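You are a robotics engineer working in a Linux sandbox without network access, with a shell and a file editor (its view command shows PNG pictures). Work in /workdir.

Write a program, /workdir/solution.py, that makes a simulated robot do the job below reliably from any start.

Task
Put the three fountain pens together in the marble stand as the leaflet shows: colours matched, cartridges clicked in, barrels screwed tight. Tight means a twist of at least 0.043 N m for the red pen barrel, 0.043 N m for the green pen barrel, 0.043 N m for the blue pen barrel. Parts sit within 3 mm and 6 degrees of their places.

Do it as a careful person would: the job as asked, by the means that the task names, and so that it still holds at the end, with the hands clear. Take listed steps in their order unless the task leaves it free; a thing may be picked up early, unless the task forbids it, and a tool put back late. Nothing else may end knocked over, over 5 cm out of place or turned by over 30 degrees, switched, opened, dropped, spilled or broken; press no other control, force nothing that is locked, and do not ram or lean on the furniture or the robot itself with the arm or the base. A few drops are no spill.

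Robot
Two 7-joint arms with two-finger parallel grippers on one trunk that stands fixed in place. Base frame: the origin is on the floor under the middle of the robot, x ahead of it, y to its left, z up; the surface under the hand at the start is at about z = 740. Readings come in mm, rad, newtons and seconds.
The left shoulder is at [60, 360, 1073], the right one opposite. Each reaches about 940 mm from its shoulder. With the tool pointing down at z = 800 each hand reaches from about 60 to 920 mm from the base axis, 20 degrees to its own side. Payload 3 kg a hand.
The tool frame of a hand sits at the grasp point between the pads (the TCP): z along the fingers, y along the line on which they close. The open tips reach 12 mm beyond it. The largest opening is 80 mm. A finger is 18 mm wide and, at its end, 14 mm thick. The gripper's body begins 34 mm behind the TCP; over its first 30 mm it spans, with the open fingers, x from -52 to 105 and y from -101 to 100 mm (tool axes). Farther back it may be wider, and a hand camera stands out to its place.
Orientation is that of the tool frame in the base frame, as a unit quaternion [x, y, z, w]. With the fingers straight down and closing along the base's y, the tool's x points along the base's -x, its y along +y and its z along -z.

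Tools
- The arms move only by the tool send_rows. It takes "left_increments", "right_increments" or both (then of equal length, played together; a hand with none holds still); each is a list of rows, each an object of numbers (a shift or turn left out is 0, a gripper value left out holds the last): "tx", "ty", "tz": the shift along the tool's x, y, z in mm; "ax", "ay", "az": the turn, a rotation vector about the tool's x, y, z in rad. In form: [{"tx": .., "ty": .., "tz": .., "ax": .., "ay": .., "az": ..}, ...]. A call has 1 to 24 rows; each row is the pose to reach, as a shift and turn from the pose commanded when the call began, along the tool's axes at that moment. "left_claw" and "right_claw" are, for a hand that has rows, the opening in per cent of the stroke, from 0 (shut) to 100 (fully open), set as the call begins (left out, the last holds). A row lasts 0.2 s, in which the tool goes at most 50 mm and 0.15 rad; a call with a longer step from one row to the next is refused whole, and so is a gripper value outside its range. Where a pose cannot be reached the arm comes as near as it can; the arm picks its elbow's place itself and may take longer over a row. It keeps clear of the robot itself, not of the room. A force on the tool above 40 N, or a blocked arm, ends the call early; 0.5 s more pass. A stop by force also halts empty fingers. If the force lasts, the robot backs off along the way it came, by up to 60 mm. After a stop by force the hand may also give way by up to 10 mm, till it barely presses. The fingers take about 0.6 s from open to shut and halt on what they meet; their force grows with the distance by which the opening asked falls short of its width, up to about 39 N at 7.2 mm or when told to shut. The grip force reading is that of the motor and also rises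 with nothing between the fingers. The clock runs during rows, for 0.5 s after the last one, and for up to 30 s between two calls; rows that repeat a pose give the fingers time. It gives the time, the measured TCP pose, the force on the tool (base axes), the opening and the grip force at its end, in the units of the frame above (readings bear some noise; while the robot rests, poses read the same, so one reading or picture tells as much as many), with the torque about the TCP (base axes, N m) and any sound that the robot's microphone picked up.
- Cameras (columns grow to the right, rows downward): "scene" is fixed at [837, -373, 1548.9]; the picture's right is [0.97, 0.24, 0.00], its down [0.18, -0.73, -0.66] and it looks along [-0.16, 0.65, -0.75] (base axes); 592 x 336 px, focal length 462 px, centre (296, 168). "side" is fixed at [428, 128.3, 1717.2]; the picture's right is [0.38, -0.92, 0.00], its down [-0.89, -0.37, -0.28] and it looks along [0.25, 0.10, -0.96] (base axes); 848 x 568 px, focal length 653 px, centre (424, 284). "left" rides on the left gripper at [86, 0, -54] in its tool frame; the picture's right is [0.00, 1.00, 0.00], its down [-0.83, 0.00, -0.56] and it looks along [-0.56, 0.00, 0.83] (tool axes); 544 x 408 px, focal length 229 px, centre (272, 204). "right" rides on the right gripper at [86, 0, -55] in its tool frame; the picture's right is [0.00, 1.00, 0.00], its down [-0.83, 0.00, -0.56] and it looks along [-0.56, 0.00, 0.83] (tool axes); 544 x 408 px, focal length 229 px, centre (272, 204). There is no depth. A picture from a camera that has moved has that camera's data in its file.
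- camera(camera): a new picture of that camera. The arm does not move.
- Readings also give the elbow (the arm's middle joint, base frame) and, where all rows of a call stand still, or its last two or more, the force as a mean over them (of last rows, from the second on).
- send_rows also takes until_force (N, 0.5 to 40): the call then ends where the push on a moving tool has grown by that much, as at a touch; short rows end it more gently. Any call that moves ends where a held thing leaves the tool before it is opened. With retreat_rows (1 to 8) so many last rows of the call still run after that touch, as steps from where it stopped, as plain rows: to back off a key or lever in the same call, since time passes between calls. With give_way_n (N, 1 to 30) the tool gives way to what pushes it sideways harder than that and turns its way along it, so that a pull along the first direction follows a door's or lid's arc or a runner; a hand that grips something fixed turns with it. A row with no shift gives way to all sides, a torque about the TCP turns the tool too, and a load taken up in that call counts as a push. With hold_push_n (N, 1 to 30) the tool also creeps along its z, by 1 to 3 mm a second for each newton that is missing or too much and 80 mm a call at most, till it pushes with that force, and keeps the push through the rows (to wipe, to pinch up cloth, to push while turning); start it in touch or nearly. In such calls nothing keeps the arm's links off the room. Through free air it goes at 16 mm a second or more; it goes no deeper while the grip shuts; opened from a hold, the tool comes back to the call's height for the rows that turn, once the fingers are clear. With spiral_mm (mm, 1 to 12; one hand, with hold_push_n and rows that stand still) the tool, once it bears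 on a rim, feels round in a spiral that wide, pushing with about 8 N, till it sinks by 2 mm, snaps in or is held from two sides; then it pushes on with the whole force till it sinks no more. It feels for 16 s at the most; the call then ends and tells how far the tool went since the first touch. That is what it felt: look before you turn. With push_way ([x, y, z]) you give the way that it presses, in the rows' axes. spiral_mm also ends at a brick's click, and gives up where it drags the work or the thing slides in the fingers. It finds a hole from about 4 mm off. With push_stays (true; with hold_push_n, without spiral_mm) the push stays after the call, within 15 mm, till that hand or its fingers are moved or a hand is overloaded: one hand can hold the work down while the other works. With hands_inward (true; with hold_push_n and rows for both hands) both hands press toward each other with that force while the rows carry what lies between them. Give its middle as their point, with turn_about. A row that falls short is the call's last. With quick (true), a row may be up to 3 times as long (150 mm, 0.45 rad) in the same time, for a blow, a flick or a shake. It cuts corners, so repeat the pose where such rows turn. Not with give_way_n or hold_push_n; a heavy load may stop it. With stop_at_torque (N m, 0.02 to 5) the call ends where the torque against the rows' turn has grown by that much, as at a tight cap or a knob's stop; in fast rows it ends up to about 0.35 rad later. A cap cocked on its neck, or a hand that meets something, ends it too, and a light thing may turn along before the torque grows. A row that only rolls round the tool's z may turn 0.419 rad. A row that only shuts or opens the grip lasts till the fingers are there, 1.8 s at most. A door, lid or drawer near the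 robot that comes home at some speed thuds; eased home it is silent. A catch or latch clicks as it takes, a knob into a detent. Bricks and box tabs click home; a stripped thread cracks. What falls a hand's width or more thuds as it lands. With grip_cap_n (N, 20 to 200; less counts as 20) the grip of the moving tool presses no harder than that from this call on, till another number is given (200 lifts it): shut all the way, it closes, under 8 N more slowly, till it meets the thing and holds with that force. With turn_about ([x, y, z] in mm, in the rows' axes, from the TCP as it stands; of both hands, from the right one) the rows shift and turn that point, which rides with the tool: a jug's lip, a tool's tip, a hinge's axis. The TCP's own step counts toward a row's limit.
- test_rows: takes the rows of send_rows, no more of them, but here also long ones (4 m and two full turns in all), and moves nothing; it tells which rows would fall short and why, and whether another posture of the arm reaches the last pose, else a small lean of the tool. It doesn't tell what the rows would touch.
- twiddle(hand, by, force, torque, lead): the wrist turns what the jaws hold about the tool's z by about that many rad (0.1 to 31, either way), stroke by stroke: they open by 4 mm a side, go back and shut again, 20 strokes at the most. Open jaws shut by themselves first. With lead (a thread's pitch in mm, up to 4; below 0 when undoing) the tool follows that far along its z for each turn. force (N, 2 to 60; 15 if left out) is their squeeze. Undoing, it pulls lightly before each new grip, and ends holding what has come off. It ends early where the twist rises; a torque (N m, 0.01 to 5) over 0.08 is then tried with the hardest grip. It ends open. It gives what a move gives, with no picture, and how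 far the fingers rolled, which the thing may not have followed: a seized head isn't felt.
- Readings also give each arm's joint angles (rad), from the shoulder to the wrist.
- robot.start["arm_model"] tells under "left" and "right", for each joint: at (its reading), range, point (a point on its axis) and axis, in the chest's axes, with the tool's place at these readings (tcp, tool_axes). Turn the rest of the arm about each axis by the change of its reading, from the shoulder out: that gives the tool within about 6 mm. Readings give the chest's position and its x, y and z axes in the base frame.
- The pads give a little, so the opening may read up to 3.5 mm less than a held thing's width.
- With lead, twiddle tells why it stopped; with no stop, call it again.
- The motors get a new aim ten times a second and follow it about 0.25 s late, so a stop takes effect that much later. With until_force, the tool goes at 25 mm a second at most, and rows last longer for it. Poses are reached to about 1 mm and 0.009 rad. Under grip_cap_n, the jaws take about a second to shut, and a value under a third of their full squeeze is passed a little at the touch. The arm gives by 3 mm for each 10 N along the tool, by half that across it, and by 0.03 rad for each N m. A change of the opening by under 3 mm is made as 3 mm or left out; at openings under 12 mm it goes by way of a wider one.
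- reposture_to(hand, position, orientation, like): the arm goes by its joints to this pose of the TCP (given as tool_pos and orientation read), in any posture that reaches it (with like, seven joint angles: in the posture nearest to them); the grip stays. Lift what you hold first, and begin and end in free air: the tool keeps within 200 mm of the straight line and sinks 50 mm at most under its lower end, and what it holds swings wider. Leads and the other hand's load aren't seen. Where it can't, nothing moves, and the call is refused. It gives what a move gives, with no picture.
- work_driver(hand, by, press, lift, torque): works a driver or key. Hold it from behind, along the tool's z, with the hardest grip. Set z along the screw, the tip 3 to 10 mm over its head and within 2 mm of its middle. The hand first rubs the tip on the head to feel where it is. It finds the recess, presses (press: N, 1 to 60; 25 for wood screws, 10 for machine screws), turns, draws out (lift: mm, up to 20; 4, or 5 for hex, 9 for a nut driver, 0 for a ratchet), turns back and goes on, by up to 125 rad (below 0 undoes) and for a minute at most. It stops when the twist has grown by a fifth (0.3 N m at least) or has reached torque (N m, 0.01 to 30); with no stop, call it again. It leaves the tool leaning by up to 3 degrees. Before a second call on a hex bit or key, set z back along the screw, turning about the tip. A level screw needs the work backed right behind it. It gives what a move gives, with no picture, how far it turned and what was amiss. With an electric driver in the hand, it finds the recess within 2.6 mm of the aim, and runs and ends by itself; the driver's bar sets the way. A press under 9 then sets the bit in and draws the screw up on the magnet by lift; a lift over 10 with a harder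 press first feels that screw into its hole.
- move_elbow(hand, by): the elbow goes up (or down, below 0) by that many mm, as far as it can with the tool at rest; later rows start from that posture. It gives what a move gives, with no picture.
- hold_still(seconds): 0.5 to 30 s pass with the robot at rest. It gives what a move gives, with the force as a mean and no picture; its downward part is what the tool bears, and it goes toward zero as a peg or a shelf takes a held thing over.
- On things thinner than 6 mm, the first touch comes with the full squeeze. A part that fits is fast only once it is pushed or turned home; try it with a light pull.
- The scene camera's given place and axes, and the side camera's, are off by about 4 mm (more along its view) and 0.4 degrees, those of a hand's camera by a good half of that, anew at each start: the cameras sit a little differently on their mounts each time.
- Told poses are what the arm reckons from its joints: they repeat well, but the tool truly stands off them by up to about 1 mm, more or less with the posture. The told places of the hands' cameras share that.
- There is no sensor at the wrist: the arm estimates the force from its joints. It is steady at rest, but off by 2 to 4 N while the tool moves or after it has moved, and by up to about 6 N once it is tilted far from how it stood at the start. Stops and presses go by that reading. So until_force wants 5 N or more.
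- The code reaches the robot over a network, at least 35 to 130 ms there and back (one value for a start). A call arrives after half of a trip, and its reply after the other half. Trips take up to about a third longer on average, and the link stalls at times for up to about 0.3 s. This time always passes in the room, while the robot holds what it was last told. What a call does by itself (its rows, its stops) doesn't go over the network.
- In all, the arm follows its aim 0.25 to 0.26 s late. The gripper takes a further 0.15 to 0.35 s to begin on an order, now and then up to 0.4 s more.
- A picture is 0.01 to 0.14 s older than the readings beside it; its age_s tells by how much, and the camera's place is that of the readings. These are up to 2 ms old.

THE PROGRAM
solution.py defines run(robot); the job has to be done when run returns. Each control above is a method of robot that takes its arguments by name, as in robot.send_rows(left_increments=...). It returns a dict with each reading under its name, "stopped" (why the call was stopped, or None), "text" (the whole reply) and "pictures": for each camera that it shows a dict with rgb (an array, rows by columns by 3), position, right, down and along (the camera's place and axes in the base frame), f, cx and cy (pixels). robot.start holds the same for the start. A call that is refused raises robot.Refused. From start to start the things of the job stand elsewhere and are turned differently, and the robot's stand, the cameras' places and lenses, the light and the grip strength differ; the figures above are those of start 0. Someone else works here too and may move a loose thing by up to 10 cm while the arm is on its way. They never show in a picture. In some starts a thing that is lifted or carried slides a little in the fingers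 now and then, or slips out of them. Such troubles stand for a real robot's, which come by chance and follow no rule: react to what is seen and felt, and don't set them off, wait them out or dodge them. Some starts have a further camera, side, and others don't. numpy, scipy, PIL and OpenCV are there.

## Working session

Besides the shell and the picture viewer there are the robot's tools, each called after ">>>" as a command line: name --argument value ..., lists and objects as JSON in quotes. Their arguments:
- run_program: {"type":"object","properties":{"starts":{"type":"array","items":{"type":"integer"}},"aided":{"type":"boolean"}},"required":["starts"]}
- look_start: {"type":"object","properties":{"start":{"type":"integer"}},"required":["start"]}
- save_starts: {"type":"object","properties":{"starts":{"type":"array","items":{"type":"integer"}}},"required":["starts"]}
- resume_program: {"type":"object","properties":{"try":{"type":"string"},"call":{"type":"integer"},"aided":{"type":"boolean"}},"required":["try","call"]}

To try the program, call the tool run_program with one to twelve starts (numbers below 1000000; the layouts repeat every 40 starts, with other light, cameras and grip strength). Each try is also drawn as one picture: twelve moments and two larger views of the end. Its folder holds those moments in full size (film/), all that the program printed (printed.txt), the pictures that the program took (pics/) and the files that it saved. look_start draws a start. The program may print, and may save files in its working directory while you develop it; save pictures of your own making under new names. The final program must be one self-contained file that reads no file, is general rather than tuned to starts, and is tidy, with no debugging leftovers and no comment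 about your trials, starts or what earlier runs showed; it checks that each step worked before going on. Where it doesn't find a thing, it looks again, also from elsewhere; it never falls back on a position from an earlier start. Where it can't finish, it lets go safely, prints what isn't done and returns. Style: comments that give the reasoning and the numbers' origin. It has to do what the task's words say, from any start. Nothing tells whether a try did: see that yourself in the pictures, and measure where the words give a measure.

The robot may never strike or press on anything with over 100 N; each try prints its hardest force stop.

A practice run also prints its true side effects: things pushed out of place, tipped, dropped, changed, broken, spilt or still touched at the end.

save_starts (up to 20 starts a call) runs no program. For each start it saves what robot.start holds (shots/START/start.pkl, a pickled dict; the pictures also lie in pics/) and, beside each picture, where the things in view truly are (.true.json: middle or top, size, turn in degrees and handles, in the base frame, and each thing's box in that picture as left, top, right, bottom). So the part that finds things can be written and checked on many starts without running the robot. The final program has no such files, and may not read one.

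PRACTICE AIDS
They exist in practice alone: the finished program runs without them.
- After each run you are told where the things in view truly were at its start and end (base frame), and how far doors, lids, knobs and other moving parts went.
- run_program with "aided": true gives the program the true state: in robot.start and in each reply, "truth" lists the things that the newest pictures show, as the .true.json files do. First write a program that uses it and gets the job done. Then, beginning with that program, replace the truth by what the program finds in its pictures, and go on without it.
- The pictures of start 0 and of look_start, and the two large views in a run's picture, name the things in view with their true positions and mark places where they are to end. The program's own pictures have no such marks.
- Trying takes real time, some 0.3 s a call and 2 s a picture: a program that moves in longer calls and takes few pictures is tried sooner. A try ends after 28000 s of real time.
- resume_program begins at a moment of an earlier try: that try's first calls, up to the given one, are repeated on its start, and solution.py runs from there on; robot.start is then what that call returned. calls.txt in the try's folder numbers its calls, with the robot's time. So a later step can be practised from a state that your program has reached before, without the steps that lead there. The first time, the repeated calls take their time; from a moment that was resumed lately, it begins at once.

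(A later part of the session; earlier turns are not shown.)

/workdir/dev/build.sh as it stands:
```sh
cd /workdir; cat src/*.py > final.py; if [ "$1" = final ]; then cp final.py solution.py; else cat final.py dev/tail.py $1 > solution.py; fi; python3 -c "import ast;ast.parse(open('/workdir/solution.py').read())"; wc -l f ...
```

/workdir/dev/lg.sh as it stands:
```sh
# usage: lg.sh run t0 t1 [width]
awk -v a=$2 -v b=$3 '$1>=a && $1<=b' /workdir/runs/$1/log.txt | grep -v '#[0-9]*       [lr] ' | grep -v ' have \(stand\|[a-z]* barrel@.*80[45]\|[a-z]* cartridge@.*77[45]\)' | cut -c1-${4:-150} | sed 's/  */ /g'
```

>>> run_program --starts '[3000,3001,3002,3003,3009,3013,3014,3019,3020,3021,3022,3024]'

```text
start 3000: the program ran to its end; ended at 1075 s after 554 calls; force stops 0; side effects: none; picture: runs/041_start3000/film.png
truly, at the start (base frame, mm): marble pen stand middle [797.0, 98.0, 771.0], turned 96.0 degrees; red nib section middle [732.0, 310.0, 761.0], turned -104.0 degrees; green nib section middle [756.0, 407.0, 761.0], turned -104.0 degrees; blue nib section middle [744.0, 359.0, 761.0], turned -104.0 degrees; red ink cartridge middle [666.0, 92.0, 775.0], turned -178.0 degrees; red pen barrel middle [718.0, 44.0, 805.0], turned -178.0 degrees; green ink cartridge middle [668.0, 42.0, 775.0], turned -178.0 degrees; green pen barrel middle [714.0, 144.0, 805.0], turned -178.0 degrees; blue ink cartridge middle [665.0, 142.0, 775.0], turned -178.0 degrees; blue pen barrel middle [716.0, 94.0, 805.0], turned -178.0 degrees; shop door lever middle [389.0, 572.0, 1021.0], turned to -0.0 degrees (shut 0.0, open 40.0); dispenser cheek middle [670.0, -225.0, 766.0], turned -97.0 degrees; dispenser cheek middle [705.0, -165.0, 766.0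], turned -83.0 degrees; spindle knob middle [670.0, -320.0, 756.0], turned 180.0 degrees; tape rail middle [800.0, -200.0, 752.0], turned -95.0 degrees; peg block middle [691.0, 93.0, 759.0], turned -88.0 degrees
truly, at the end (base frame, mm): marble pen stand middle [797.0, 98.0, 771.0], turned 96.0 degrees; red nib section middle [804.0, 30.0, 797.0], turned 95.0 degrees; green nib section middle [797.0, 98.0, 797.0], turned 104.0 degrees; blue nib section middle [790.0, 165.0, 797.0], turned 128.0 degrees; red ink cartridge middle [804.0, 30.0, 846.0], turned -1.0 degrees; red pen barrel middle [804.0, 30.0, 860.0], turned -32.0 degrees; green ink cartridge middle [797.0, 98.0, 846.0], turned 28.0 degrees; green pen barrel middle [797.0, 98.0, 860.0], turned 78.0 degrees; blue ink cartridge middle [790.0, 165.0, 846.0], turned 47.0 degrees; blue pen barrel middle [790.0, 165.0, 860.0], turned 92.0 degrees; shop door lever middle [389.0, 572.0, 1021.0], turned to -0.0 degrees (shut 0.0, open 40.0); tape spindle middle [670.0, -420.0, 809.0], turned 180.0 degrees; spindle knob middle [670.0, -320.0, 756.0], turned 180.0 degrees; dispenser cheek middle [670.0, -225.0, 766.0], turned -97.0 degrees; dispenser cheek middle [705.0, -165.0, 766.0], turned -83.0 degrees
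truly, parts that move: shop door lever turns from 0 (shut) to 40 (open) degrees: -0 at the start, -0 to -0 on the way, -0 at the end; shop door turns from 0 (shut) to 100 (open) degrees: 0 at the start, 0 to 0 on the way, 0 at the end
1074 all three pens are put together
end t=1074 calls=554 pics=84 real=1610 cpu=57

start 3001: the program ran to its end; ended at 961 s after 557 calls; force stops 0; side effects: none; picture: runs/041_start3001/film.png
truly, at the start (base frame, mm): marble pen stand middle [737.0, 251.0, 771.0], turned 85.0 degrees; red nib section middle [627.0, 165.0, 761.0], turned -93.0 degrees; green nib section middle [632.0, 265.0, 761.0], turned -93.0 degrees; blue nib section middle [630.0, 215.0, 761.0], turned -93.0 degrees; red ink cartridge middle [685.0, 4.0, 775.0], turned -160.0 degrees; red pen barrel middle [749.0, -26.0, 805.0], turned -160.0 degrees; green ink cartridge middle [703.0, -43.0, 775.0], turned -160.0 degrees; green pen barrel middle [715.0, 68.0, 805.0], turned -160.0 degrees; blue ink cartridge middle [668.0, 51.0, 775.0], turned -160.0 degrees; blue pen barrel middle [732.0, 21.0, 805.0], turned -160.0 degrees; shop door lever middle [389.0, 572.0, 1021.0], turned to -0.0 degrees (shut 0.0, open 40.0); pen rest middle [638.0, 215.0, 749.0], turned -93.0 degrees; tape spindle middle [670.0, -420.0, 809.0], turned 180.0 degrees; teal tape roll middle [665.0, -620.0, 747.0], turned 180.0 degrees; orange tape roll middle [665.0, -545.0, 747.0], turned 180.0 degrees; pink tape roll middle [740.0, -620.0, 747.0], turned 180.0 degrees
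truly, at the end (base frame, mm): marble pen stand middle [737.0, 251.0, 771.0], turned 85.0 degrees; red nib section middle [730.0, 183.0, 797.0], turned 130.0 degrees; green nib section middle [737.0, 251.0, 797.0], turned 112.0 degrees; blue nib section middle [743.0, 318.0, 797.0], turned 140.0 degrees; red ink cartridge middle [730.0, 183.0, 846.0], turned 46.0 degrees; red pen barrel middle [730.0, 183.0, 860.0], turned 78.0 degrees; green ink cartridge middle [737.0, 251.0, 846.0], turned 39.0 degrees; green pen barrel middle [737.0, 251.0, 860.0], turned -12.0 degrees; blue ink cartridge middle [743.0, 318.0, 846.0], turned 69.0 degrees; blue pen barrel middle [743.0, 318.0, 860.0], turned 108.0 degrees; shop door lever middle [389.0, 572.0, 1021.0], turned to -0.0 degrees (shut 0.0, open 40.0); tape spindle middle [670.0, -420.0, 809.0], turned 180.0 degrees; spindle knob middle [670.0, -320.0, 756.0], turned 180.0 degrees; dispenser cheek middle [670.0, -225.0, 766.0], turned -97.0 degrees; pen rest middle [638.0, 213.0, 749.0], turned -93.0 degrees; dispenser cheek middle [705.0, -165.0, 766.0], turned -83.0 degrees
truly, parts that move: shop door lever turns from 0 (shut) to 40 (open) degrees: -0 at the start, -0 to -0 on the way, -0 at the end
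961 all three pens are put together
end t=961 calls=557 pics=99 real=1396 cpu=60

start 3002: the program ran to its end; ended at 963 s after 520 calls; force stops 0; side effects: none; picture: runs/041_start3002/film.png
truly, at the start (base frame, mm): marble pen stand middle [749.0, 268.0, 771.0], turned -73.0 degrees; red nib section middle [568.0, 249.0, 761.0], turned -93.0 degrees; green nib section middle [573.0, 349.0, 761.0], turned -93.0 degrees; blue nib section middle [570.0, 299.0, 761.0], turned -93.0 degrees; red ink cartridge middle [646.0, 59.0, 775.0], turned -178.0 degrees; red pen barrel middle [697.0, 11.0, 805.0], turned -178.0 degrees; green ink cartridge middle [647.0, 9.0, 775.0], turned -178.0 degrees; green pen barrel middle [695.0, 111.0, 805.0], turned -178.0 degrees; blue ink cartridge middle [645.0, 109.0, 775.0], turned -178.0 degrees; blue pen barrel middle [696.0, 61.0, 805.0], turned -178.0 degrees; shop door lever middle [389.0, 572.0, 1021.0], turned to -0.0 degrees (shut 0.0, open 40.0); peg block middle [671.0, 60.0, 759.0], turned -88.0 degrees; dispenser cheek middle [705.0, -165.0, 766.0], turned -83.0 degrees; dispenser cheek middle [670.0, -225.0, 766.0], turned -97.0 degrees; pen rest middle [579.0, 298.0, 749.0], turned -93.0 degrees; shop door middle [100.0, 572.0, 999.0], turned to 0.0 degrees (shut 0.0, open 100.0)
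truly, at the end (base frame, mm): marble pen stand middle [749.0, 268.0, 771.0], turned -73.0 degrees; red nib section middle [729.0, 333.0, 797.0], turned 123.0 degrees; green nib section middle [749.0, 268.0, 797.0], turned 113.0 degrees; blue nib section middle [768.0, 203.0, 797.0], turned 90.0 degrees; red ink cartridge middle [729.0, 333.0, 846.0], turned 37.0 degrees; red pen barrel middle [729.0, 333.0, 860.0], turned 124.0 degrees; green ink cartridge middle [749.0, 268.0, 846.0], turned 8.0 degrees; green pen barrel middle [749.0, 268.0, 860.0], turned 34.0 degrees; blue ink cartridge middle [768.0, 203.0, 846.0], turned 49.0 degrees; blue pen barrel middle [768.0, 203.0, 860.0], turned 64.0 degrees; shop door lever middle [389.0, 572.0, 1021.0], turned to -0.0 degrees (shut 0.0, open 40.0); pen rest middle [579.0, 297.0, 749.0], turned -93.0 degrees; dispenser cheek middle [670.0, -225.0, 766.0], turned -97.0 degrees; spindle knob middle [670.0, -320.0, 756.0], turned 180.0 degrees; tape spindle middle [670.0, -420.0, 809.0], turned 180.0 degrees; dispenser cheek middle [705.0, -165.0, 766.0], turned -83.0 degrees
truly, parts that move: shop door lever turns from 0 (shut) to 40 (open) degrees: -0 at the start, -0 to -0 on the way, -0 at the end; shop door turns from 0 (shut) to 100 (open) degrees: 0 at the start, 0 to 0 on the way, 0 at the end
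963 all three pens are put together
end t=963 calls=520 pics=84 real=1401 cpu=59

start 3003: the program ran to its end; ended at 1074 s after 550 calls; force stops 0; side effects: none; picture: runs/041_start3003/film.png
truly, at the start (base frame, mm): marble pen stand middle [800.0, 274.0, 771.0], turned 71.0 degrees; red nib section middle [663.0, 354.0, 761.0], turned -97.0 degrees; green nib section middle [675.0, 453.0, 761.0], turned -97.0 degrees; blue nib section middle [669.0, 403.0, 761.0], turned -97.0 degrees; red ink cartridge middle [586.0, 182.0, 775.0], turned 169.0 degrees; red pen barrel middle [625.0, 124.0, 805.0], turned 169.0 degrees; green ink cartridge middle [576.0, 133.0, 775.0], turned 169.0 degrees; green pen barrel middle [644.0, 222.0, 805.0], turned 169.0 degrees; blue ink cartridge middle [595.0, 231.0, 775.0], turned 169.0 degrees; blue pen barrel middle [635.0, 173.0, 805.0], turned 169.0 degrees; shop door lever middle [389.0, 622.0, 1021.0], turned to -0.0 degrees (shut 0.0, open 40.0); pen rest middle [678.0, 402.0, 749.0], turned -97.0 degrees; shop door middle [100.0, 622.0, 999.0], turned to 0.0 degrees (shut 0.0, open 100.0); peg block middle [610.0, 178.0, 759.0], turned -101.0 degrees; dispenser cheek middle [705.0, -115.0, 766.0], turned -83.0 degrees; dispenser cheek middle [670.0, -175.0, 766.0], turned -97.0 degrees
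truly, at the end (base frame, mm): marble pen stand middle [800.0, 274.0, 771.0], turned 71.0 degrees; red nib section middle [778.0, 210.0, 797.0], turned 39.0 degrees; green nib section middle [800.0, 274.0, 797.0], turned 131.0 degrees; blue nib section middle [822.0, 338.0, 797.0], turned 148.0 degrees; red ink cartridge middle [778.0, 210.0, 846.0], turned -40.0 degrees; red pen barrel middle [778.0, 210.0, 860.0], turned 19.0 degrees; green ink cartridge middle [800.0, 274.0, 846.0], turned 8.0 degrees; green pen barrel middle [800.0, 274.0, 860.0], turned 6.0 degrees; blue ink cartridge middle [822.0, 338.0, 846.0], turned 89.0 degrees; blue pen barrel middle [822.0, 338.0, 860.0], turned 6.0 degrees; shop door lever middle [389.0, 622.0, 1021.0], turned to -0.0 degrees (shut 0.0, open 40.0); peg block middle [610.0, 177.0, 759.0], turned -101.0 degrees; tape spindle middle [670.0, -370.0, 809.0], turned -180.0 degrees; pen rest middle [678.0, 400.0, 749.0], turned -97.0 degrees; dispenser cheek middle [670.0, -175.0, 766.0], turned -97.0 degrees; spindle knob middle [670.0, -270.0, 756.0], turned -180.0 degrees
truly, parts that move: shop door lever turns from 0 (shut) to 40 (open) degrees: -0 at the start, -0 to -0 on the way, -0 at the end; shop door turns from 0 (shut) to 100 (open) degrees: 0 at the start, 0 to 0 on the way, 0 at the end
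900 the red barrel does not go in
1074 all three pens are put together
end t=1074 calls=550 pics=86 real=1792 cpu=52

start 3009: the program ran to its end; ended at 1306 s after 724 calls; force stops 0; side effects: none; picture: runs/041_start3009/film.png
truly, at the start (base frame, mm): marble pen stand middle [911.0, -183.0, 771.0], turned -178.0 degrees; red nib section middle [695.0, -104.0, 761.0], turned -139.0 degrees; green nib section middle [770.0, -38.0, 761.0], turned -139.0 degrees; blue nib section middle [732.0, -71.0, 761.0], turned -139.0 degrees; red ink cartridge middle [570.0, -259.0, 775.0], turned 135.0 degrees; red pen barrel middle [569.0, -330.0, 805.0], turned 135.0 degrees; green ink cartridge middle [534.0, -294.0, 775.0], turned 135.0 degrees; green pen barrel middle [641.0, -259.0, 805.0], turned 135.0 degrees; blue ink cartridge middle [606.0, -224.0, 775.0], turned 135.0 degrees; blue pen barrel middle [605.0, -295.0, 805.0], turned 135.0 degrees; dispenser cheek middle [523.0, -474.0, 766.0], turned -128.0 degrees; dispenser cheek middle [456.0, -491.0, 766.0], turned -142.0 degrees; peg block middle [588.0, -277.0, 759.0], turned -135.0 degrees; spindle knob middle [389.0, -559.0, 756.0], turned 135.0 degrees; tape rail middle [566.0, -566.0, 752.0], turned -140.0 degrees; dispenser base middle [431.0, -700.0, 755.0], turned -135.0 degrees
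truly, at the end (base frame, mm): marble pen stand middle [797.0, -210.0, 771.0], turned -179.0 degrees; red nib section middle [865.0, -209.0, 797.0], turned 170.0 degrees; green nib section middle [797.0, -210.0, 797.0], turned 113.0 degrees; blue nib section middle [729.0, -211.0, 797.0], turned 136.0 degrees; red ink cartridge middle [865.0, -209.0, 846.0], turned 66.0 degrees; red pen barrel middle [865.0, -209.0, 860.0], turned 140.0 degrees; green ink cartridge middle [797.0, -210.0, 846.0], turned -6.0 degrees; green pen barrel middle [797.0, -210.0, 860.0], turned -86.0 degrees; blue ink cartridge middle [729.0, -211.0, 846.0], turned 48.0 degrees; blue pen barrel middle [729.0, -211.0, 860.0], turned -56.0 degrees; shop door middle [617.0, 475.0, 999.0], turned to 0.0 degrees (shut 0.0, open 100.0); peg block middle [587.0, -277.0, 759.0], turned -135.0 degrees; dispenser cheek middle [523.0, -474.0, 766.0], turned -128.0 degrees; dispenser cheek middle [456.0, -491.0, 766.0], turned -142.0 degrees; spindle knob middle [389.0, -559.0, 756.0], turned 135.0 degrees; shop door lever middle [821.0, 271.0, 1021.0], turned to -0.0 degrees (shut 0.0, open 40.0)
truly, parts that move: shop door turns from 0 (shut) to 100 (open) degrees: 0 at the start, 0 to 0 on the way, 0 at the end; shop door lever turns from 0 (shut) to 40 (open) degrees: -0 at the start, -0 to -0 on the way, -0 at the end
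846 the green barrel does not sit in its pen
1306 all three pens are put together
end t=1306 calls=724 pics=130 real=1850 cpu=68

start 3013: the program ran to its end; ended at 1173 s after 595 calls; force stops 0; side effects: none; picture: runs/041_start3013/film.png
truly, at the start (base frame, mm): marble pen stand middle [771.0, 170.0, 771.0], turned 107.0 degrees; red nib section middle [743.0, 337.0, 761.0], turned -88.0 degrees; green nib section middle [740.0, 437.0, 761.0], turned -88.0 degrees; blue nib section middle [741.0, 387.0, 761.0], turned -88.0 degrees; red ink cartridge middle [729.0, -46.0, 775.0], turned -165.0 degrees; red pen barrel middle [790.0, -81.0, 805.0], turned -165.0 degrees; green ink cartridge middle [742.0, -94.0, 775.0], turned -165.0 degrees; green pen barrel middle [764.0, 15.0, 805.0], turned -165.0 degrees; blue ink cartridge middle [716.0, 2.0, 775.0], turned -165.0 degrees; blue pen barrel middle [777.0, -33.0, 805.0], turned -165.0 degrees; dispenser cheek middle [670.0, -225.0, 766.0], turned -97.0 degrees; dispenser cheek middle [705.0, -165.0, 766.0], turned -83.0 degrees; shop door lever middle [389.0, 572.0, 1021.0], turned to -0.0 degrees (shut 0.0, open 40.0); spindle knob middle [670.0, -320.0, 756.0], turned 180.0 degrees; peg block middle [753.0, -39.0, 759.0], turned -75.0 degrees; tape rail middle [800.0, -200.0, 752.0], turned -95.0 degrees
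truly, at the end (base frame, mm): marble pen stand middle [771.0, 170.0, 771.0], turned 107.0 degrees; red nib section middle [791.0, 105.0, 797.0], turned 171.0 degrees; green nib section middle [771.0, 170.0, 797.0], turned 108.0 degrees; blue nib section middle [751.0, 235.0, 797.0], turned 134.0 degrees; red ink cartridge middle [791.0, 105.0, 846.0], turned 31.0 degrees; red pen barrel middle [791.0, 105.0, 860.0], turned 78.0 degrees; green ink cartridge middle [771.0, 170.0, 846.0], turned 46.0 degrees; green pen barrel middle [771.0, 170.0, 860.0], turned 121.0 degrees; blue ink cartridge middle [751.0, 235.0, 846.0], turned 46.0 degrees; blue pen barrel middle [751.0, 235.0, 860.0], turned 62.0 degrees; shop door lever middle [389.0, 572.0, 1021.0], turned to -0.0 degrees (shut 0.0, open 40.0); tape spindle middle [670.0, -420.0, 809.0], turned 180.0 degrees; spindle knob middle [670.0, -320.0, 756.0], turned 180.0 degrees; dispenser cheek middle [670.0, -225.0, 766.0], turned -97.0 degrees; dispenser cheek middle [705.0, -165.0, 766.0], turned -83.0 degrees
truly, parts that move: shop door lever turns from 0 (shut) to 40 (open) degrees: -0 at the start, -0 to -0 on the way, -0 at the end
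60 the red section has slipped out of the left hand
1173 all three pens are put together
end t=1173 calls=595 pics=101 real=1703 cpu=122

start 3014: the program ran to its end; ended at 927 s after 519 calls; force stops 0; side effects: none; picture: runs/041_start3014/film.png
truly, at the start (base frame, mm): marble pen stand middle [754.0, 327.0, 771.0], turned -98.0 degrees; red nib section middle [572.0, 302.0, 761.0], turned -114.0 degrees; green nib section middle [612.0, 394.0, 761.0], turned -114.0 degrees; blue nib section middle [592.0, 348.0, 761.0], turned -114.0 degrees; red ink cartridge middle [676.0, 109.0, 775.0], turned -168.0 degrees; red pen barrel middle [736.0, 71.0, 805.0], turned -168.0 degrees; green ink cartridge middle [687.0, 61.0, 775.0], turned -168.0 degrees; green pen barrel middle [715.0, 169.0, 805.0], turned -168.0 degrees; blue ink cartridge middle [666.0, 158.0, 775.0], turned -168.0 degrees; blue pen barrel middle [725.0, 120.0, 805.0], turned -168.0 degrees; shop door lever middle [389.0, 622.0, 1021.0], turned to -0.0 degrees (shut 0.0, open 40.0); pen rest middle [600.0, 344.0, 749.0], turned -114.0 degrees; dispenser cheek middle [705.0, -115.0, 766.0], turned -83.0 degrees; dispenser cheek middle [670.0, -175.0, 766.0], turned -97.0 degrees; peg block middle [701.0, 115.0, 759.0], turned -78.0 degrees; spindle knob middle [670.0, -270.0, 756.0], turned -180.0 degrees
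truly, at the end (base frame, mm): marble pen stand middle [754.0, 327.0, 771.0], turned -98.0 degrees; red nib section middle [763.0, 395.0, 797.0], turned 152.0 degrees; green nib section middle [753.0, 327.0, 797.0], turned 89.0 degrees; blue nib section middle [744.0, 260.0, 797.0], turned 129.0 degrees; red ink cartridge middle [763.0, 395.0, 846.0], turned 61.0 degrees; red pen barrel middle [763.0, 395.0, 860.0], turned 108.0 degrees; green ink cartridge middle [753.0, 327.0, 846.0], turned -2.0 degrees; green pen barrel middle [753.0, 327.0, 860.0], turned 78.0 degrees; blue ink cartridge middle [744.0, 260.0, 846.0], turned 40.0 degrees; blue pen barrel middle [744.0, 260.0, 860.0], turned 60.0 degrees; shop door lever middle [389.0, 622.0, 1021.0], turned to -0.0 degrees (shut 0.0, open 40.0); pen rest middle [600.0, 343.0, 749.0], turned -114.0 degrees; tape spindle middle [670.0, -370.0, 809.0], turned -180.0 degrees; dispenser cheek middle [670.0, -175.0, 766.0], turned -97.0 degrees; spindle knob middle [670.0, -270.0, 756.0], turned -180.0 degrees
truly, parts that move: shop door lever turns from 0 (shut) to 40 (open) degrees: -0 at the start, -0 to -0 on the way, -0 at the end; shop door turns from 0 (shut) to 100 (open) degrees: 0 at the start, 0 to 0 on the way, 0 at the end
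927 all three pens are put together
end t=927 calls=519 pics=84 real=1358 cpu=52

start 3019: the program ran to its end; ended at 937 s after 529 calls; force stops 0; side effects: none; picture: runs/041_start3019/film.png
truly, at the start (base frame, mm): marble pen stand middle [744.0, 215.0, 771.0], turned 108.0 degrees; red nib section middle [608.0, 256.0, 761.0], turned -92.0 degrees; green nib section middle [611.0, 356.0, 761.0], turned -92.0 degrees; blue nib section middle [609.0, 306.0, 761.0], turned -92.0 degrees; red ink cartridge middle [683.0, -2.0, 775.0], turned 164.0 degrees; red pen barrel middle [717.0, -64.0, 805.0], turned 164.0 degrees; green ink cartridge middle [669.0, -50.0, 775.0], turned 164.0 degrees; green pen barrel middle [745.0, 32.0, 805.0], turned 164.0 degrees; blue ink cartridge middle [697.0, 46.0, 775.0], turned 164.0 degrees; blue pen barrel middle [731.0, -16.0, 805.0], turned 164.0 degrees; dispenser cheek middle [705.0, -165.0, 766.0], turned -83.0 degrees; shop door lever middle [389.0, 572.0, 1021.0], turned to -0.0 degrees (shut 0.0, open 40.0); pen rest middle [618.0, 306.0, 749.0], turned -92.0 degrees; dispenser cheek middle [670.0, -225.0, 766.0], turned -97.0 degrees; tape rail middle [800.0, -200.0, 752.0], turned -95.0 degrees; peg block middle [707.0, -9.0, 759.0], turned -106.0 degrees
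truly, at the end (base frame, mm): marble pen stand middle [744.0, 215.0, 771.0], turned 108.0 degrees; red nib section middle [766.0, 150.0, 797.0], turned 153.0 degrees; green nib section middle [744.0, 215.0, 797.0], turned 97.0 degrees; blue nib section middle [723.0, 280.0, 797.0], turned 149.0 degrees; red ink cartridge middle [766.0, 150.0, 846.0], turned 48.0 degrees; red pen barrel middle [766.0, 150.0, 860.0], turned 95.0 degrees; green ink cartridge middle [744.0, 215.0, 846.0], turned -12.0 degrees; green pen barrel middle [744.0, 215.0, 860.0], turned 66.0 degrees; blue ink cartridge middle [723.0, 280.0, 846.0], turned 92.0 degrees; blue pen barrel middle [723.0, 280.0, 860.0], turned 50.0 degrees; shop door lever middle [389.0, 572.0, 1021.0], turned to -0.0 degrees (shut 0.0, open 40.0); tape spindle middle [670.0, -420.0, 809.0], turned -180.0 degrees; pen rest middle [618.0, 305.0, 749.0], turned -92.0 degrees; spindle knob middle [670.0, -320.0, 756.0], turned -180.0 degrees; dispenser cheek middle [670.0, -225.0, 766.0], turned -97.0 degrees; dispenser cheek middle [705.0, -165.0, 766.0], turned -83.0 degrees
truly, parts that move: shop door lever turns from 0 (shut) to 40 (open) degrees: -0 at the start, -0 to -0 on the way, -0 at the end
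937 all three pens are put together
end t=937 calls=529 pics=87 real=1375 cpu=51

start 3020: the program ran to its end; ended at 987 s after 558 calls; force stops 0; side effects: none; picture: runs/041_start3020/film.png
truly, at the start (base frame, mm): marble pen stand middle [787.0, 239.0, 771.0], turned -94.0 degrees; red nib section middle [629.0, 392.0, 761.0], turned -73.0 degrees; green nib section middle [600.0, 487.0, 761.0], turned -73.0 degrees; blue nib section middle [615.0, 440.0, 761.0], turned -73.0 degrees; red ink cartridge middle [629.0, 134.0, 775.0], turned 155.0 degrees; red pen barrel middle [653.0, 67.0, 805.0], turned 155.0 degrees; green ink cartridge middle [608.0, 88.0, 775.0], turned 155.0 degrees; green pen barrel middle [695.0, 158.0, 805.0], turned 155.0 degrees; blue ink cartridge middle [649.0, 179.0, 775.0], turned 155.0 degrees; blue pen barrel middle [674.0, 113.0, 805.0], turned 155.0 degrees; shop door lever middle [389.0, 672.0, 1021.0], turned to -0.0 degrees (shut 0.0, open 40.0); dispenser cheek middle [705.0, -65.0, 766.0], turned -83.0 degrees; peg block middle [651.0, 123.0, 759.0], turned -115.0 degrees; dispenser cheek middle [670.0, -125.0, 766.0], turned -97.0 degrees; tape rail middle [800.0, -100.0, 752.0], turned -95.0 degrees; pen rest middle [623.0, 442.0, 749.0], turned -73.0 degrees
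truly, at the end (base frame, mm): marble pen stand middle [787.0, 239.0, 771.0], turned -94.0 degrees; red nib section middle [791.0, 306.0, 797.0], turned -12.0 degrees; green nib section middle [787.0, 238.0, 797.0], turned 89.0 degrees; blue nib section middle [783.0, 171.0, 797.0], turned 132.0 degrees; red ink cartridge middle [791.0, 306.0, 846.0], turned 54.0 degrees; red pen barrel middle [791.0, 306.0, 860.0], turned 20.0 degrees; green ink cartridge middle [787.0, 238.0, 846.0], turned -27.0 degrees; green pen barrel middle [787.0, 238.0, 860.0], turned -10.0 degrees; blue ink cartridge middle [783.0, 171.0, 846.0], turned 85.0 degrees; blue pen barrel middle [783.0, 171.0, 860.0], turned 4.0 degrees; shop door lever middle [389.0, 672.0, 1021.0], turned to -0.0 degrees (shut 0.0, open 40.0); tape spindle middle [670.0, -320.0, 809.0], turned -180.0 degrees; pen rest middle [624.0, 440.0, 749.0], turned -73.0 degrees; spindle knob middle [670.0, -220.0, 756.0], turned -180.0 degrees; peg block middle [651.0, 123.0, 759.0], turned -115.0 degrees; dispenser cheek middle [670.0, -125.0, 766.0], turned -97.0 degrees
truly, parts that move: shop door lever turns from 0 (shut) to 40 (open) degrees: -0 at the start, -0 to -0 on the way, -0 at the end; shop door turns from 0 (shut) to 100 (open) degrees: 0 at the start, 0 to 0 on the way, 0 at the end
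987 all three pens are put together
end t=987 calls=558 pics=91 real=1508 cpu=53

start 3021: the program ran to its end; ended at 933 s after 516 calls; force stops 0; side effects: none; picture: runs/041_start3021/film.png
truly, at the start (base frame, mm): marble pen stand middle [710.0, 194.0, 771.0], turned -14.0 degrees; red nib section middle [708.0, 317.0, 761.0], turned -54.0 degrees; green nib section middle [650.0, 399.0, 761.0], turned -54.0 degrees; blue nib section middle [679.0, 358.0, 761.0], turned -54.0 degrees; red ink cartridge middle [622.0, 35.0, 775.0], turned 159.0 degrees; red pen barrel middle [651.0, -29.0, 805.0], turned 159.0 degrees; green ink cartridge middle [604.0, -12.0, 775.0], turned 159.0 degrees; green pen barrel middle [687.0, 64.0, 805.0], turned 159.0 degrees; blue ink cartridge middle [640.0, 82.0, 775.0], turned 159.0 degrees; blue pen barrel middle [669.0, 18.0, 805.0], turned 159.0 degrees; dispenser cheek middle [670.0, -175.0, 766.0], turned -97.0 degrees; dispenser cheek middle [705.0, -115.0, 766.0], turned -83.0 degrees; peg block middle [646.0, 26.0, 759.0], turned -111.0 degrees; spindle knob middle [670.0, -270.0, 756.0], turned 180.0 degrees; shop door lever middle [389.0, 622.0, 1021.0], turned to -0.0 degrees (shut 0.0, open 40.0); tape spindle middle [670.0, -370.0, 809.0], turned 180.0 degrees
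truly, at the end (base frame, mm): marble pen stand middle [710.0, 194.0, 771.0], turned -14.0 degrees; red nib section middle [644.0, 210.0, 797.0], turned 121.0 degrees; green nib section middle [710.0, 194.0, 797.0], turned 131.0 degrees; blue nib section middle [776.0, 178.0, 797.0], turned 117.0 degrees; red ink cartridge middle [644.0, 210.0, 846.0], turned 37.0 degrees; red pen barrel middle [644.0, 210.0, 860.0], turned 49.0 degrees; green ink cartridge middle [710.0, 194.0, 846.0], turned -2.0 degrees; green pen barrel middle [710.0, 194.0, 860.0], turned 18.0 degrees; blue ink cartridge middle [776.0, 178.0, 846.0], turned 66.0 degrees; blue pen barrel middle [776.0, 178.0, 860.0], turned 64.0 degrees; shop door lever middle [389.0, 622.0, 1021.0], turned to -0.0 degrees (shut 0.0, open 40.0); tape spindle middle [670.0, -370.0, 809.0], turned 180.0 degrees; pen rest middle [685.0, 364.0, 749.0], turned -54.0 degrees; dispenser cheek middle [670.0, -175.0, 766.0], turned -97.0 degrees; spindle knob middle [670.0, -270.0, 756.0], turned 180.0 degrees
truly, parts that move: shop door lever turns from 0 (shut) to 40 (open) degrees: -0 at the start, -0 to -0 on the way, -0 at the end
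932 all three pens are put together
end t=932 calls=516 pics=84 real=1367 cpu=59

start 3022: the program ran to its end; ended at 973 s after 518 calls; force stops 0; side effects: none; picture: runs/041_start3022/film.png
truly, at the start (base frame, mm): marble pen stand middle [763.0, 153.0, 771.0], turned 83.0 degrees; red nib section middle [705.0, 307.0, 761.0], turned -86.0 degrees; green nib section middle [697.0, 406.0, 761.0], turned -86.0 degrees; blue nib section middle [701.0, 356.0, 761.0], turned -86.0 degrees; red ink cartridge middle [598.0, 121.0, 775.0], turned 153.0 degrees; red pen barrel middle [620.0, 54.0, 805.0], turned 153.0 degrees; green ink cartridge middle [575.0, 77.0, 775.0], turned 153.0 degrees; green pen barrel middle [665.0, 143.0, 805.0], turned 153.0 degrees; blue ink cartridge middle [621.0, 166.0, 775.0], turned 153.0 degrees; blue pen barrel middle [642.0, 99.0, 805.0], turned 153.0 degrees; shop door lever middle [389.0, 572.0, 1021.0], turned to -0.0 degrees (shut 0.0, open 40.0); pen rest middle [710.0, 357.0, 749.0], turned -86.0 degrees; dispenser cheek middle [670.0, -225.0, 766.0], turned -97.0 degrees; dispenser cheek middle [705.0, -165.0, 766.0], turned -83.0 degrees; peg block middle [620.0, 110.0, 759.0], turned -117.0 degrees; spindle knob middle [670.0, -320.0, 756.0], turned 180.0 degrees
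truly, at the end (base frame, mm): marble pen stand middle [763.0, 153.0, 771.0], turned 83.0 degrees; red nib section middle [754.0, 85.0, 797.0], turned 133.0 degrees; green nib section middle [763.0, 153.0, 797.0], turned 87.0 degrees; blue nib section middle [771.0, 220.0, 797.0], turned 102.0 degrees; red ink cartridge middle [754.0, 85.0, 846.0], turned 49.0 degrees; red pen barrel middle [754.0, 85.0, 860.0], turned 4.0 degrees; green ink cartridge middle [763.0, 153.0, 846.0], turned -11.0 degrees; green pen barrel middle [763.0, 153.0, 860.0], turned -11.0 degrees; blue ink cartridge middle [771.0, 220.0, 846.0], turned 87.0 degrees; blue pen barrel middle [771.0, 220.0, 860.0], turned 20.0 degrees; shop door lever middle [389.0, 572.0, 1021.0], turned to -0.0 degrees (shut 0.0, open 40.0); tape spindle middle [670.0, -420.0, 809.0], turned 180.0 degrees; spindle knob middle [670.0, -320.0, 756.0], turned 180.0 degrees; dispenser cheek middle [670.0, -225.0, 766.0], turned -97.0 degrees; peg block middle [620.0, 110.0, 759.0], turned -117.0 degrees; pen rest middle [710.0, 356.0, 749.0], turned -86.0 degrees
truly, parts that move: shop door lever turns from 0 (shut) to 40 (open) degrees: -0 at the start, -0 to -0 on the way, -0 at the end
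973 all three pens are put together
end t=973 calls=518 pics=84 real=1441 cpu=57

start 3024: the program ran to its end; ended at 939 s after 523 calls; force stops 0; side effects: none; picture: runs/041_start3024/film.png
truly, at the start (base frame, mm): marble pen stand middle [749.0, 232.0, 771.0], turned -95.0 degrees; red nib section middle [645.0, 187.0, 761.0], turned -79.0 degrees; green nib section middle [626.0, 286.0, 761.0], turned -79.0 degrees; blue nib section middle [636.0, 236.0, 761.0], turned -79.0 degrees; red ink cartridge middle [694.0, -53.0, 775.0], turned 177.0 degrees; red pen barrel middle [740.0, -106.0, 805.0], turned 177.0 degrees; green ink cartridge middle [690.0, -103.0, 775.0], turned 177.0 degrees; green pen barrel middle [746.0, -6.0, 805.0], turned 177.0 degrees; blue ink cartridge middle [697.0, -3.0, 775.0], turned 177.0 degrees; blue pen barrel middle [743.0, -56.0, 805.0], turned 177.0 degrees; shop door lever middle [389.0, 572.0, 1021.0], turned to -0.0 degrees (shut 0.0, open 40.0); dispenser cheek middle [705.0, -165.0, 766.0], turned -83.0 degrees; dispenser cheek middle [670.0, -225.0, 766.0], turned -97.0 degrees; pen rest middle [645.0, 238.0, 749.0], turned -79.0 degrees; peg block middle [718.0, -54.0, 759.0], turned -93.0 degrees; spindle knob middle [670.0, -320.0, 756.0], turned -180.0 degrees
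truly, at the end (base frame, mm): marble pen stand middle [749.0, 232.0, 771.0], turned -95.0 degrees; red nib section middle [755.0, 300.0, 797.0], turned 140.0 degrees; green nib section middle [749.0, 232.0, 797.0], turned 100.0 degrees; blue nib section middle [743.0, 165.0, 797.0], turned 126.0 degrees; red ink cartridge middle [755.0, 300.0, 846.0], turned 46.0 degrees; red pen barrel middle [755.0, 300.0, 860.0], turned 110.0 degrees; green ink cartridge middle [749.0, 232.0, 846.0], turned -8.0 degrees; green pen barrel middle [749.0, 232.0, 860.0], turned 6.0 degrees; blue ink cartridge middle [743.0, 165.0, 846.0], turned 77.0 degrees; blue pen barrel middle [743.0, 165.0, 860.0], turned 76.0 degrees; shop door lever middle [389.0, 572.0, 1021.0], turned to -0.0 degrees (shut 0.0, open 40.0); tape spindle middle [670.0, -420.0, 809.0], turned -180.0 degrees; spindle knob middle [670.0, -320.0, 756.0], turned -180.0 degrees; pen rest middle [645.0, 238.0, 749.0], turned -79.0 degrees; dispenser cheek middle [670.0, -225.0, 766.0], turned -97.0 degrees; dispenser cheek middle [705.0, -165.0, 766.0], turned -83.0 degrees
truly, parts that move: shop door lever turns from 0 (shut) to 40 (open) degrees: -0 at the start, -0 to -0 on the way, -0 at the end
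939 all three pens are put together
end t=939 calls=523 pics=84 real=1350 cpu=51
```

```bash
cd /workdir && cp -r src src_v9 && sh dev/build.sh final >/dev/null; sh dev/lg.sh 041_start3003 815 930 200 | cut -c1-210 | head -70
```

```text
 900.2 #456 PRINT the red barrel does not go in
 903.4 #460 insert left hand [777.9 208.6 890.1] z[ -0. 0. -100.] x[-100. 0. 0.]
 904.3 #462 look left v80
 904.3 #462 held [v80] red barrel@[778.1 207.8 971.2]/[ -0. -0. 100.] off [ 0.3 -0.3 -0.3] agree 0.84 
 904.3 #462 confirm OK red cartridge@[778. 213. 844.9]/[ -1. 8. 100.] moved [-0.6 3.6 -0.4] a 0.94 l 0.97 
 904.3 #462 mouth [777.6 215.3 875.3] off [-1.1 5.9 13. ]
 907.1 #464 look left v81
 907.1 #464 held [v81] red barrel@[777.3 215. 927.4]/[ 0. -0. 100.] off [ 0.5 -0.3 -0.3] agree 0.71 
 907.1 #464 confirm OK red cartridge@[777.7 213.1 844.9]/[ 0. 10. 99.] moved [ 0. 4.8 -0.4] a 0.85 l 0.82 
 907.1 #464 mouth [777.7 216.1 875.2] off [ 0.1 7.8 13. ]
 914.2 #466 let_go left hand [barrel, red]
 915.2 #468 look left v82
 915.2 #468 confirm OK red barrel@[777.8 208.4 862.3]/[ 1. 0. 100.] moved [0.1 0.1 0.1] a 0.84 l 0.80 
 916.2 #469 screw [barrel, red]
 916.2 #469 -> plan_stroke [left hand, [[ 0. 0. 27.4] z[ 0. 0. -100.] x[-50. -87. 0.], [ 0. 0. 27.4] z[ 0. 0. -100.] x[-61. -79. 0.], [ 0. 0. 27.4] z[ 0. 0. -100.] x[-71.
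 920.7 #472 look left v83
 922.3 #474 look left v84
 924.5 #476 look left v85
 924.5 #476 height ('barrel', 'red') 862.63 sunk 0.00
```

```bash
cd /workdir && awk '$1>=815 && $1<=960' runs/041_start3009/log.txt | grep -v " repo \[" | cut -c1-200 | head -70
```

```text
 820.0 #466       r send [2, 8.0, 3] [ 798.6 -207.8  948.8] z[  7. -11. -99.] x[ 48. -87.  13.] F [-0.4  1.5  8.4] Mz -0.06 w 14.1 elb -277.1 q4 1.27 the right tool went since the first touch: [1.5, 1
 820.8 #467       r send [1] [ 798.4 -208.3  948.8] z[  6. -11. -99.] x[ 49. -86.  13.] F [0.7 0.6 6.8] Mz -0.04 w 14.1 elb -278.0 q4 1.27
 822.7 #468       r send [24, 8.0] [ 797.9 -211.1  948.3] z[  7. -12. -99.] x[ 49. -86.  14.] F [0.6 2.8 0.6] Mz -0.09 w 14.1 elb -278.0 q4 1.29 stopped in row 6 (right hand): the force on the tool ch
 843.2 #469       r send [2, 8.0, 3] [ 797.3 -209.3  888.7] z[  5. -13. -99.] x[ 49. -86.  14.] F [-2.5 -2.1 10. ] Mz -0.03 w 14.1 elb -277.9 q4 1.29 the right tool went since the first touch: [0.3, 2
 843.2 #469 let_go right hand [barrel, green]
 844.8 #470       r send [1, 32.5] [ 797.4 -209.6  888.2] z[  6. -13. -99.] x[ 49. -86.  14.] F [0.4 3.1 1.8] Mz 0.01 w 26.0 elb -277.9 q4 1.29
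 844.8 #471    look right v99
 844.8 #471   confirm NO green barrel@[ 800.6 -207.9  862.7]/[  5.   3. 100.] moved [ 3.2  1.9 -0.3] a 0.14 l 0.17 
 844.8 #471   confirm NO green barrel@[ 800.2 -206.3  869.6]/[  4.   5. 100.] moved [2.7 3.5 0.6] a 0.13 l 0.22 
 844.8 #471   confirm NO green barrel@[ 800.6 -206.6  875.3]/[  4.   5. 100.] moved [3.1 3.2 0.3] a 0.17 l 0.38 
 844.8 #471   confirm NO green barrel@[ 801.9 -208.5  880. ]/[  6.   2. 100.] moved [ 4.4  1.3 -1. ] a 0.12 l 0.36 
 845.9 #472       r send [2] [ 795.9 -207.6  935.1] z[  6. -12. -99.] x[ 50. -86.  13.] F [-0.8  2.4 -1. ] Mz 0.0 w 26.0 elb -282.0 q4 1.29
 845.9 #472 PRINT the green barrel does not sit in its pen
 846.7 #473       r send [1, 32.5] [ 796.  -207.7  935.2] z[  6. -12. -99.] x[ 50. -86.  13.] F [ 0.1  2.9 -1.4] Mz -0.01 w 26.0 elb -282.0 q4 1.29
 847.5 #474       r send [1] [ 796.  -207.8  940.1] z[  6. -12. -99.] x[ 50. -86.  13.] F [-0.7  2.  -0.4] Mz -0.04 w 26.0 elb -282.0 q4 1.28
 848.2 #475       l send [1, 32.5] [ 400.1  230.  1083.6] z[   0.    0. -100.] x[-100.    0.   -0.] F [1.2 0.  1.5] Mz -0.01 w 25.6 elb 359.0 q4 2.60
 849.0 #476       l send [1] [ 400.1  230.  1083.6] z[   0.    0. -100.] x[-100.    0.   -0.] F [0.9 0.  1.5] Mz 0.01 w 25.6 elb 359.0 q4 2.60
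 849.0 #476 survey
 853.0 #479    look right v100
 855.2 #481    look right v101
 859.4 #484    look right v102
 859.4 #484   have stand@[ 797.1 -210.2  763.6]/[  0.  -0. 100.]   
 859.4 #484   have blue barrel@[ 604.7 -294.8  806.1]/[  0.  -0. 100.] found  
 859.4 #484   have green barrel@[ 756.1 -362.9  748.6]/[ 83. -56.   0.] found fallen 
 859.4 #484   have green cartridge@[ 797.1 -210.2  847.1]/[  0.   0. 100.]   
 859.4 #484   have green section@[ 797.1 -210.2  798.1]/[  0.   0. 100.]   
 859.4 #484   have blue cartridge@[ 729.1 -211.4  847.2]/[  0.   0. 100.]   
 859.4 #484   have red barrel@[ 865.  -208.9  864.1]/[  0.   0. 100.]   
 859.4 #484   have red cartridge@[ 865.  -208.9  847.1]/[  0.   0. 100.]   
 859.4 #484   have blue section@[ 729.1 -211.4  798.2]/[  0.   0. 100.]   
 859.4 #484   have red section@[ 865.  -208.9  798.1]/[  0.   0. 100.]   
 859.4 #484 examine green barrel@[ 756.1 -362.9  748.6]/[ 83. -56.   0.]
 863.0 #486    look right v103
 865.4 #488    look right v104
 868.0 #490    look right v105
 868.0 #490   have green barrel@[ 756.3 -363.1  748.6]/[ 83. -55.  -2.] found fallen 
 868.0 #490 pick [barrel, green]
 868.0 #490   -> plan_fetch [right hand, [  4.1  -0.4 -15.4] z[-99.   9.  11.] x[-14. -64. -76.]] 1.3s
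 871.4 #491       r send [1, np.float64(56.60453536324522)] [ 658.2 -303.4  964.3] z[   0.   -0. -100.] x[-35. -94.   0.] F [1.4 0.6 0.7] Mz 0.03 w 45.0 elb -330.2 q4 1.99
 876.5 #494    look right v106
 876.5 #494   confirm OK green barrel@[ 756.1 -362.6  748.5]/[ 83. -56.  -2.] moved [-0.2  0.5 -0.1] a 0.98 l 0.95 
 883.9 #495       r send [6, 8.0] [ 743.7 -353.8  778.5] z[  2. -12. -99.] x[-27.  95. -12.] F [2.1 2.5 1.8] Mz 0.05 w 45.0 elb -320.0 q4 1.64
 883.9 #496    look right v107
 883.9 #496   confirm OK green barrel@[ 755.8 -362.8  747.6]/[ 82. -57.  -2.] moved [-0.3 -0.2 -1. ] a 0.77 l 0.81 
 885.7 #497       r send [4, 8.0] [ 743.4 -354.   753.5] z[  2. -12. -99.] x[-27.  95. -12.] F [0.7 1.9 1. ] Mz -0.03 w 44.8 elb -320.0 q4 1.62
 887.6 #498       r send [1, 0.0] [ 743.3 -353.9  753.4] z[  2. -12. -99.] x[-27.  95. -12.] F [ 1.1  2.1 -0.7] Mz -0.02 w 14.2 elb -320.0 q4 1.62
 887.6 #498   took green barrel@[-14.8   0.    6.5]/[-99.   0.  13.]
 890.1 #499       r send [10] [ 742.7 -353.6  939.7] z[  2. -12. -99.] x[-27.  95. -12.] F [0.3 0.9 0.1] Mz -0.06 w 14.2 elb -326.0 q4 1.66
 890.1 #499 hand_over right hand [[-25.00, 1.57], [-27.00, 1.57], [-29.00, 1.57], [5.00, 1.57]..9]
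 890.1 #499   -> plan_meeting [ 517.1 -203.4 1054.4] z[64. 76. 13.] x[  9.  10. -99.] 0.4s
 900.5 #504       l send [1, 32.5] [ 400.1  230.  1083.6] z[   0.    0. -100.] x[-100.    0.   -0.] F [ 0.2 -0.2  0.1] Mz -0.01 w 25.6 elb 358.9 q4 2.60
 906.0 #508    look left v108
 907.0 #509       l send [2] [ 598.9 -104.6 1076.7] z[-64. -77.  -0.] x[  -0.    0. -100.] F [-0.8 -2.  -1.6] Mz -0.28 w 25.6 elb 231.1 q4 1.24
 907.0 #510    look left v109
 907.0 #510   held [v108, v109] green barrel@[ 518.4 -200.7 1065.8]/[ -1.  -2. 100.] off [-1.6  0.5 -3.9] agree 0.81 
 912.6 #511       l send [8, 8.0] [ 521.9 -197.  1076.1] z[-64. -77.  -0.] x[  -0.    0. -100.] F [ 1.3 -1.1 -1.5] Mz -0.36 w 25.6 elb 196.9 q4 1.40
 913.8 #512       l send [1, 0.0] [ 522.  -197.3 1076.2] z[-64. -77.  -0.] x[  -0.    0. -100.] F [ 2.7 -2.7 -0.9] Mz -0.41 w 14.1 elb 196.9 q4 1.40
 913.8 #512   took green barrel@[6.5 0.  3.3]/[-100.   -0.   -0.]
 914.9 #513       r send [1, 32.5] [ 517. -203. 1054.] z[64. 76. 14.] x[  9.  10. -99.] F [ 1.7 -0.3 -1.5] Mz 0.36 w 26.2 elb -364.2 q4 2.78
 915.9 #514       r send [2] [ 479.2 -248.5 1046.6] z[64. 76. 13.] x[  9.  10. -99.] F [3.2 0.8 0.7] Mz 0.28 w 26.2 elb -375.1 q4 2.90
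 915.9 #514 hand_over left hand [[25.00, 0.00], [27.00, 0.00], [43.00, 0.00], [45.00, 0.00]..11]
 915.9 #514   -> plan_meeting [ 522.  -197.2 1076.7] z[-64. -77.   0.] x[  -0.    0. -100.] 0.4s
 917.6 #515       r send [1, 32.5] [ 479.2 -248.4 1046.6] z[64. 76. 14.] x[  9.  10. -99.] F [3.1 0.6 0.6] Mz 0.32 w 26.2 elb -375.1 q4 2.90
 918.8 #516       r send [3] [ 478.9 -248.9 1159.9] z[64. 76. 13.] x[  9.  10. -99.] F [ 0.8  0.3 -1.9] Mz 0.17 w 26.2 elb -381.1 q4 2.86
 924.7 #521    look right v110
 925.8 #522       r send [2] [ 520.6 -200.6 1220.4] z[  -1.    0. -100.] x[-64. -77.   0.] F [ 0.   2.8 -0.2] Mz -0.03 w 26.2 elb -358.1 q4 1.94
 925.8 #523    look right v111
 925.8 #523   held [v110, v111] green barrel@[ 519.1 -200.1 1069.6]/[  0.  -1. 100.] off [ 0.7 -0.4 -0.1] agree 0.86 
 931.4 #524       r send [8, 8.0] [ 520.  -200.2 1100.2] z[  -1.    0. -100.] x[-64. -77.   0.] F [0.6 1.1 2.2] Mz 0.08 w 26.2 elb -353.8 q4 2.21
 932.7 #525       r send [1, 0.0] [ 519.6 -199.7 1100.3] z[  -1.    0. -100.] x[-64. -77.   0.] F [-0.9  0.9  2. ] Mz -0.02 w 13.5 elb -354.1 q4 2.21
```

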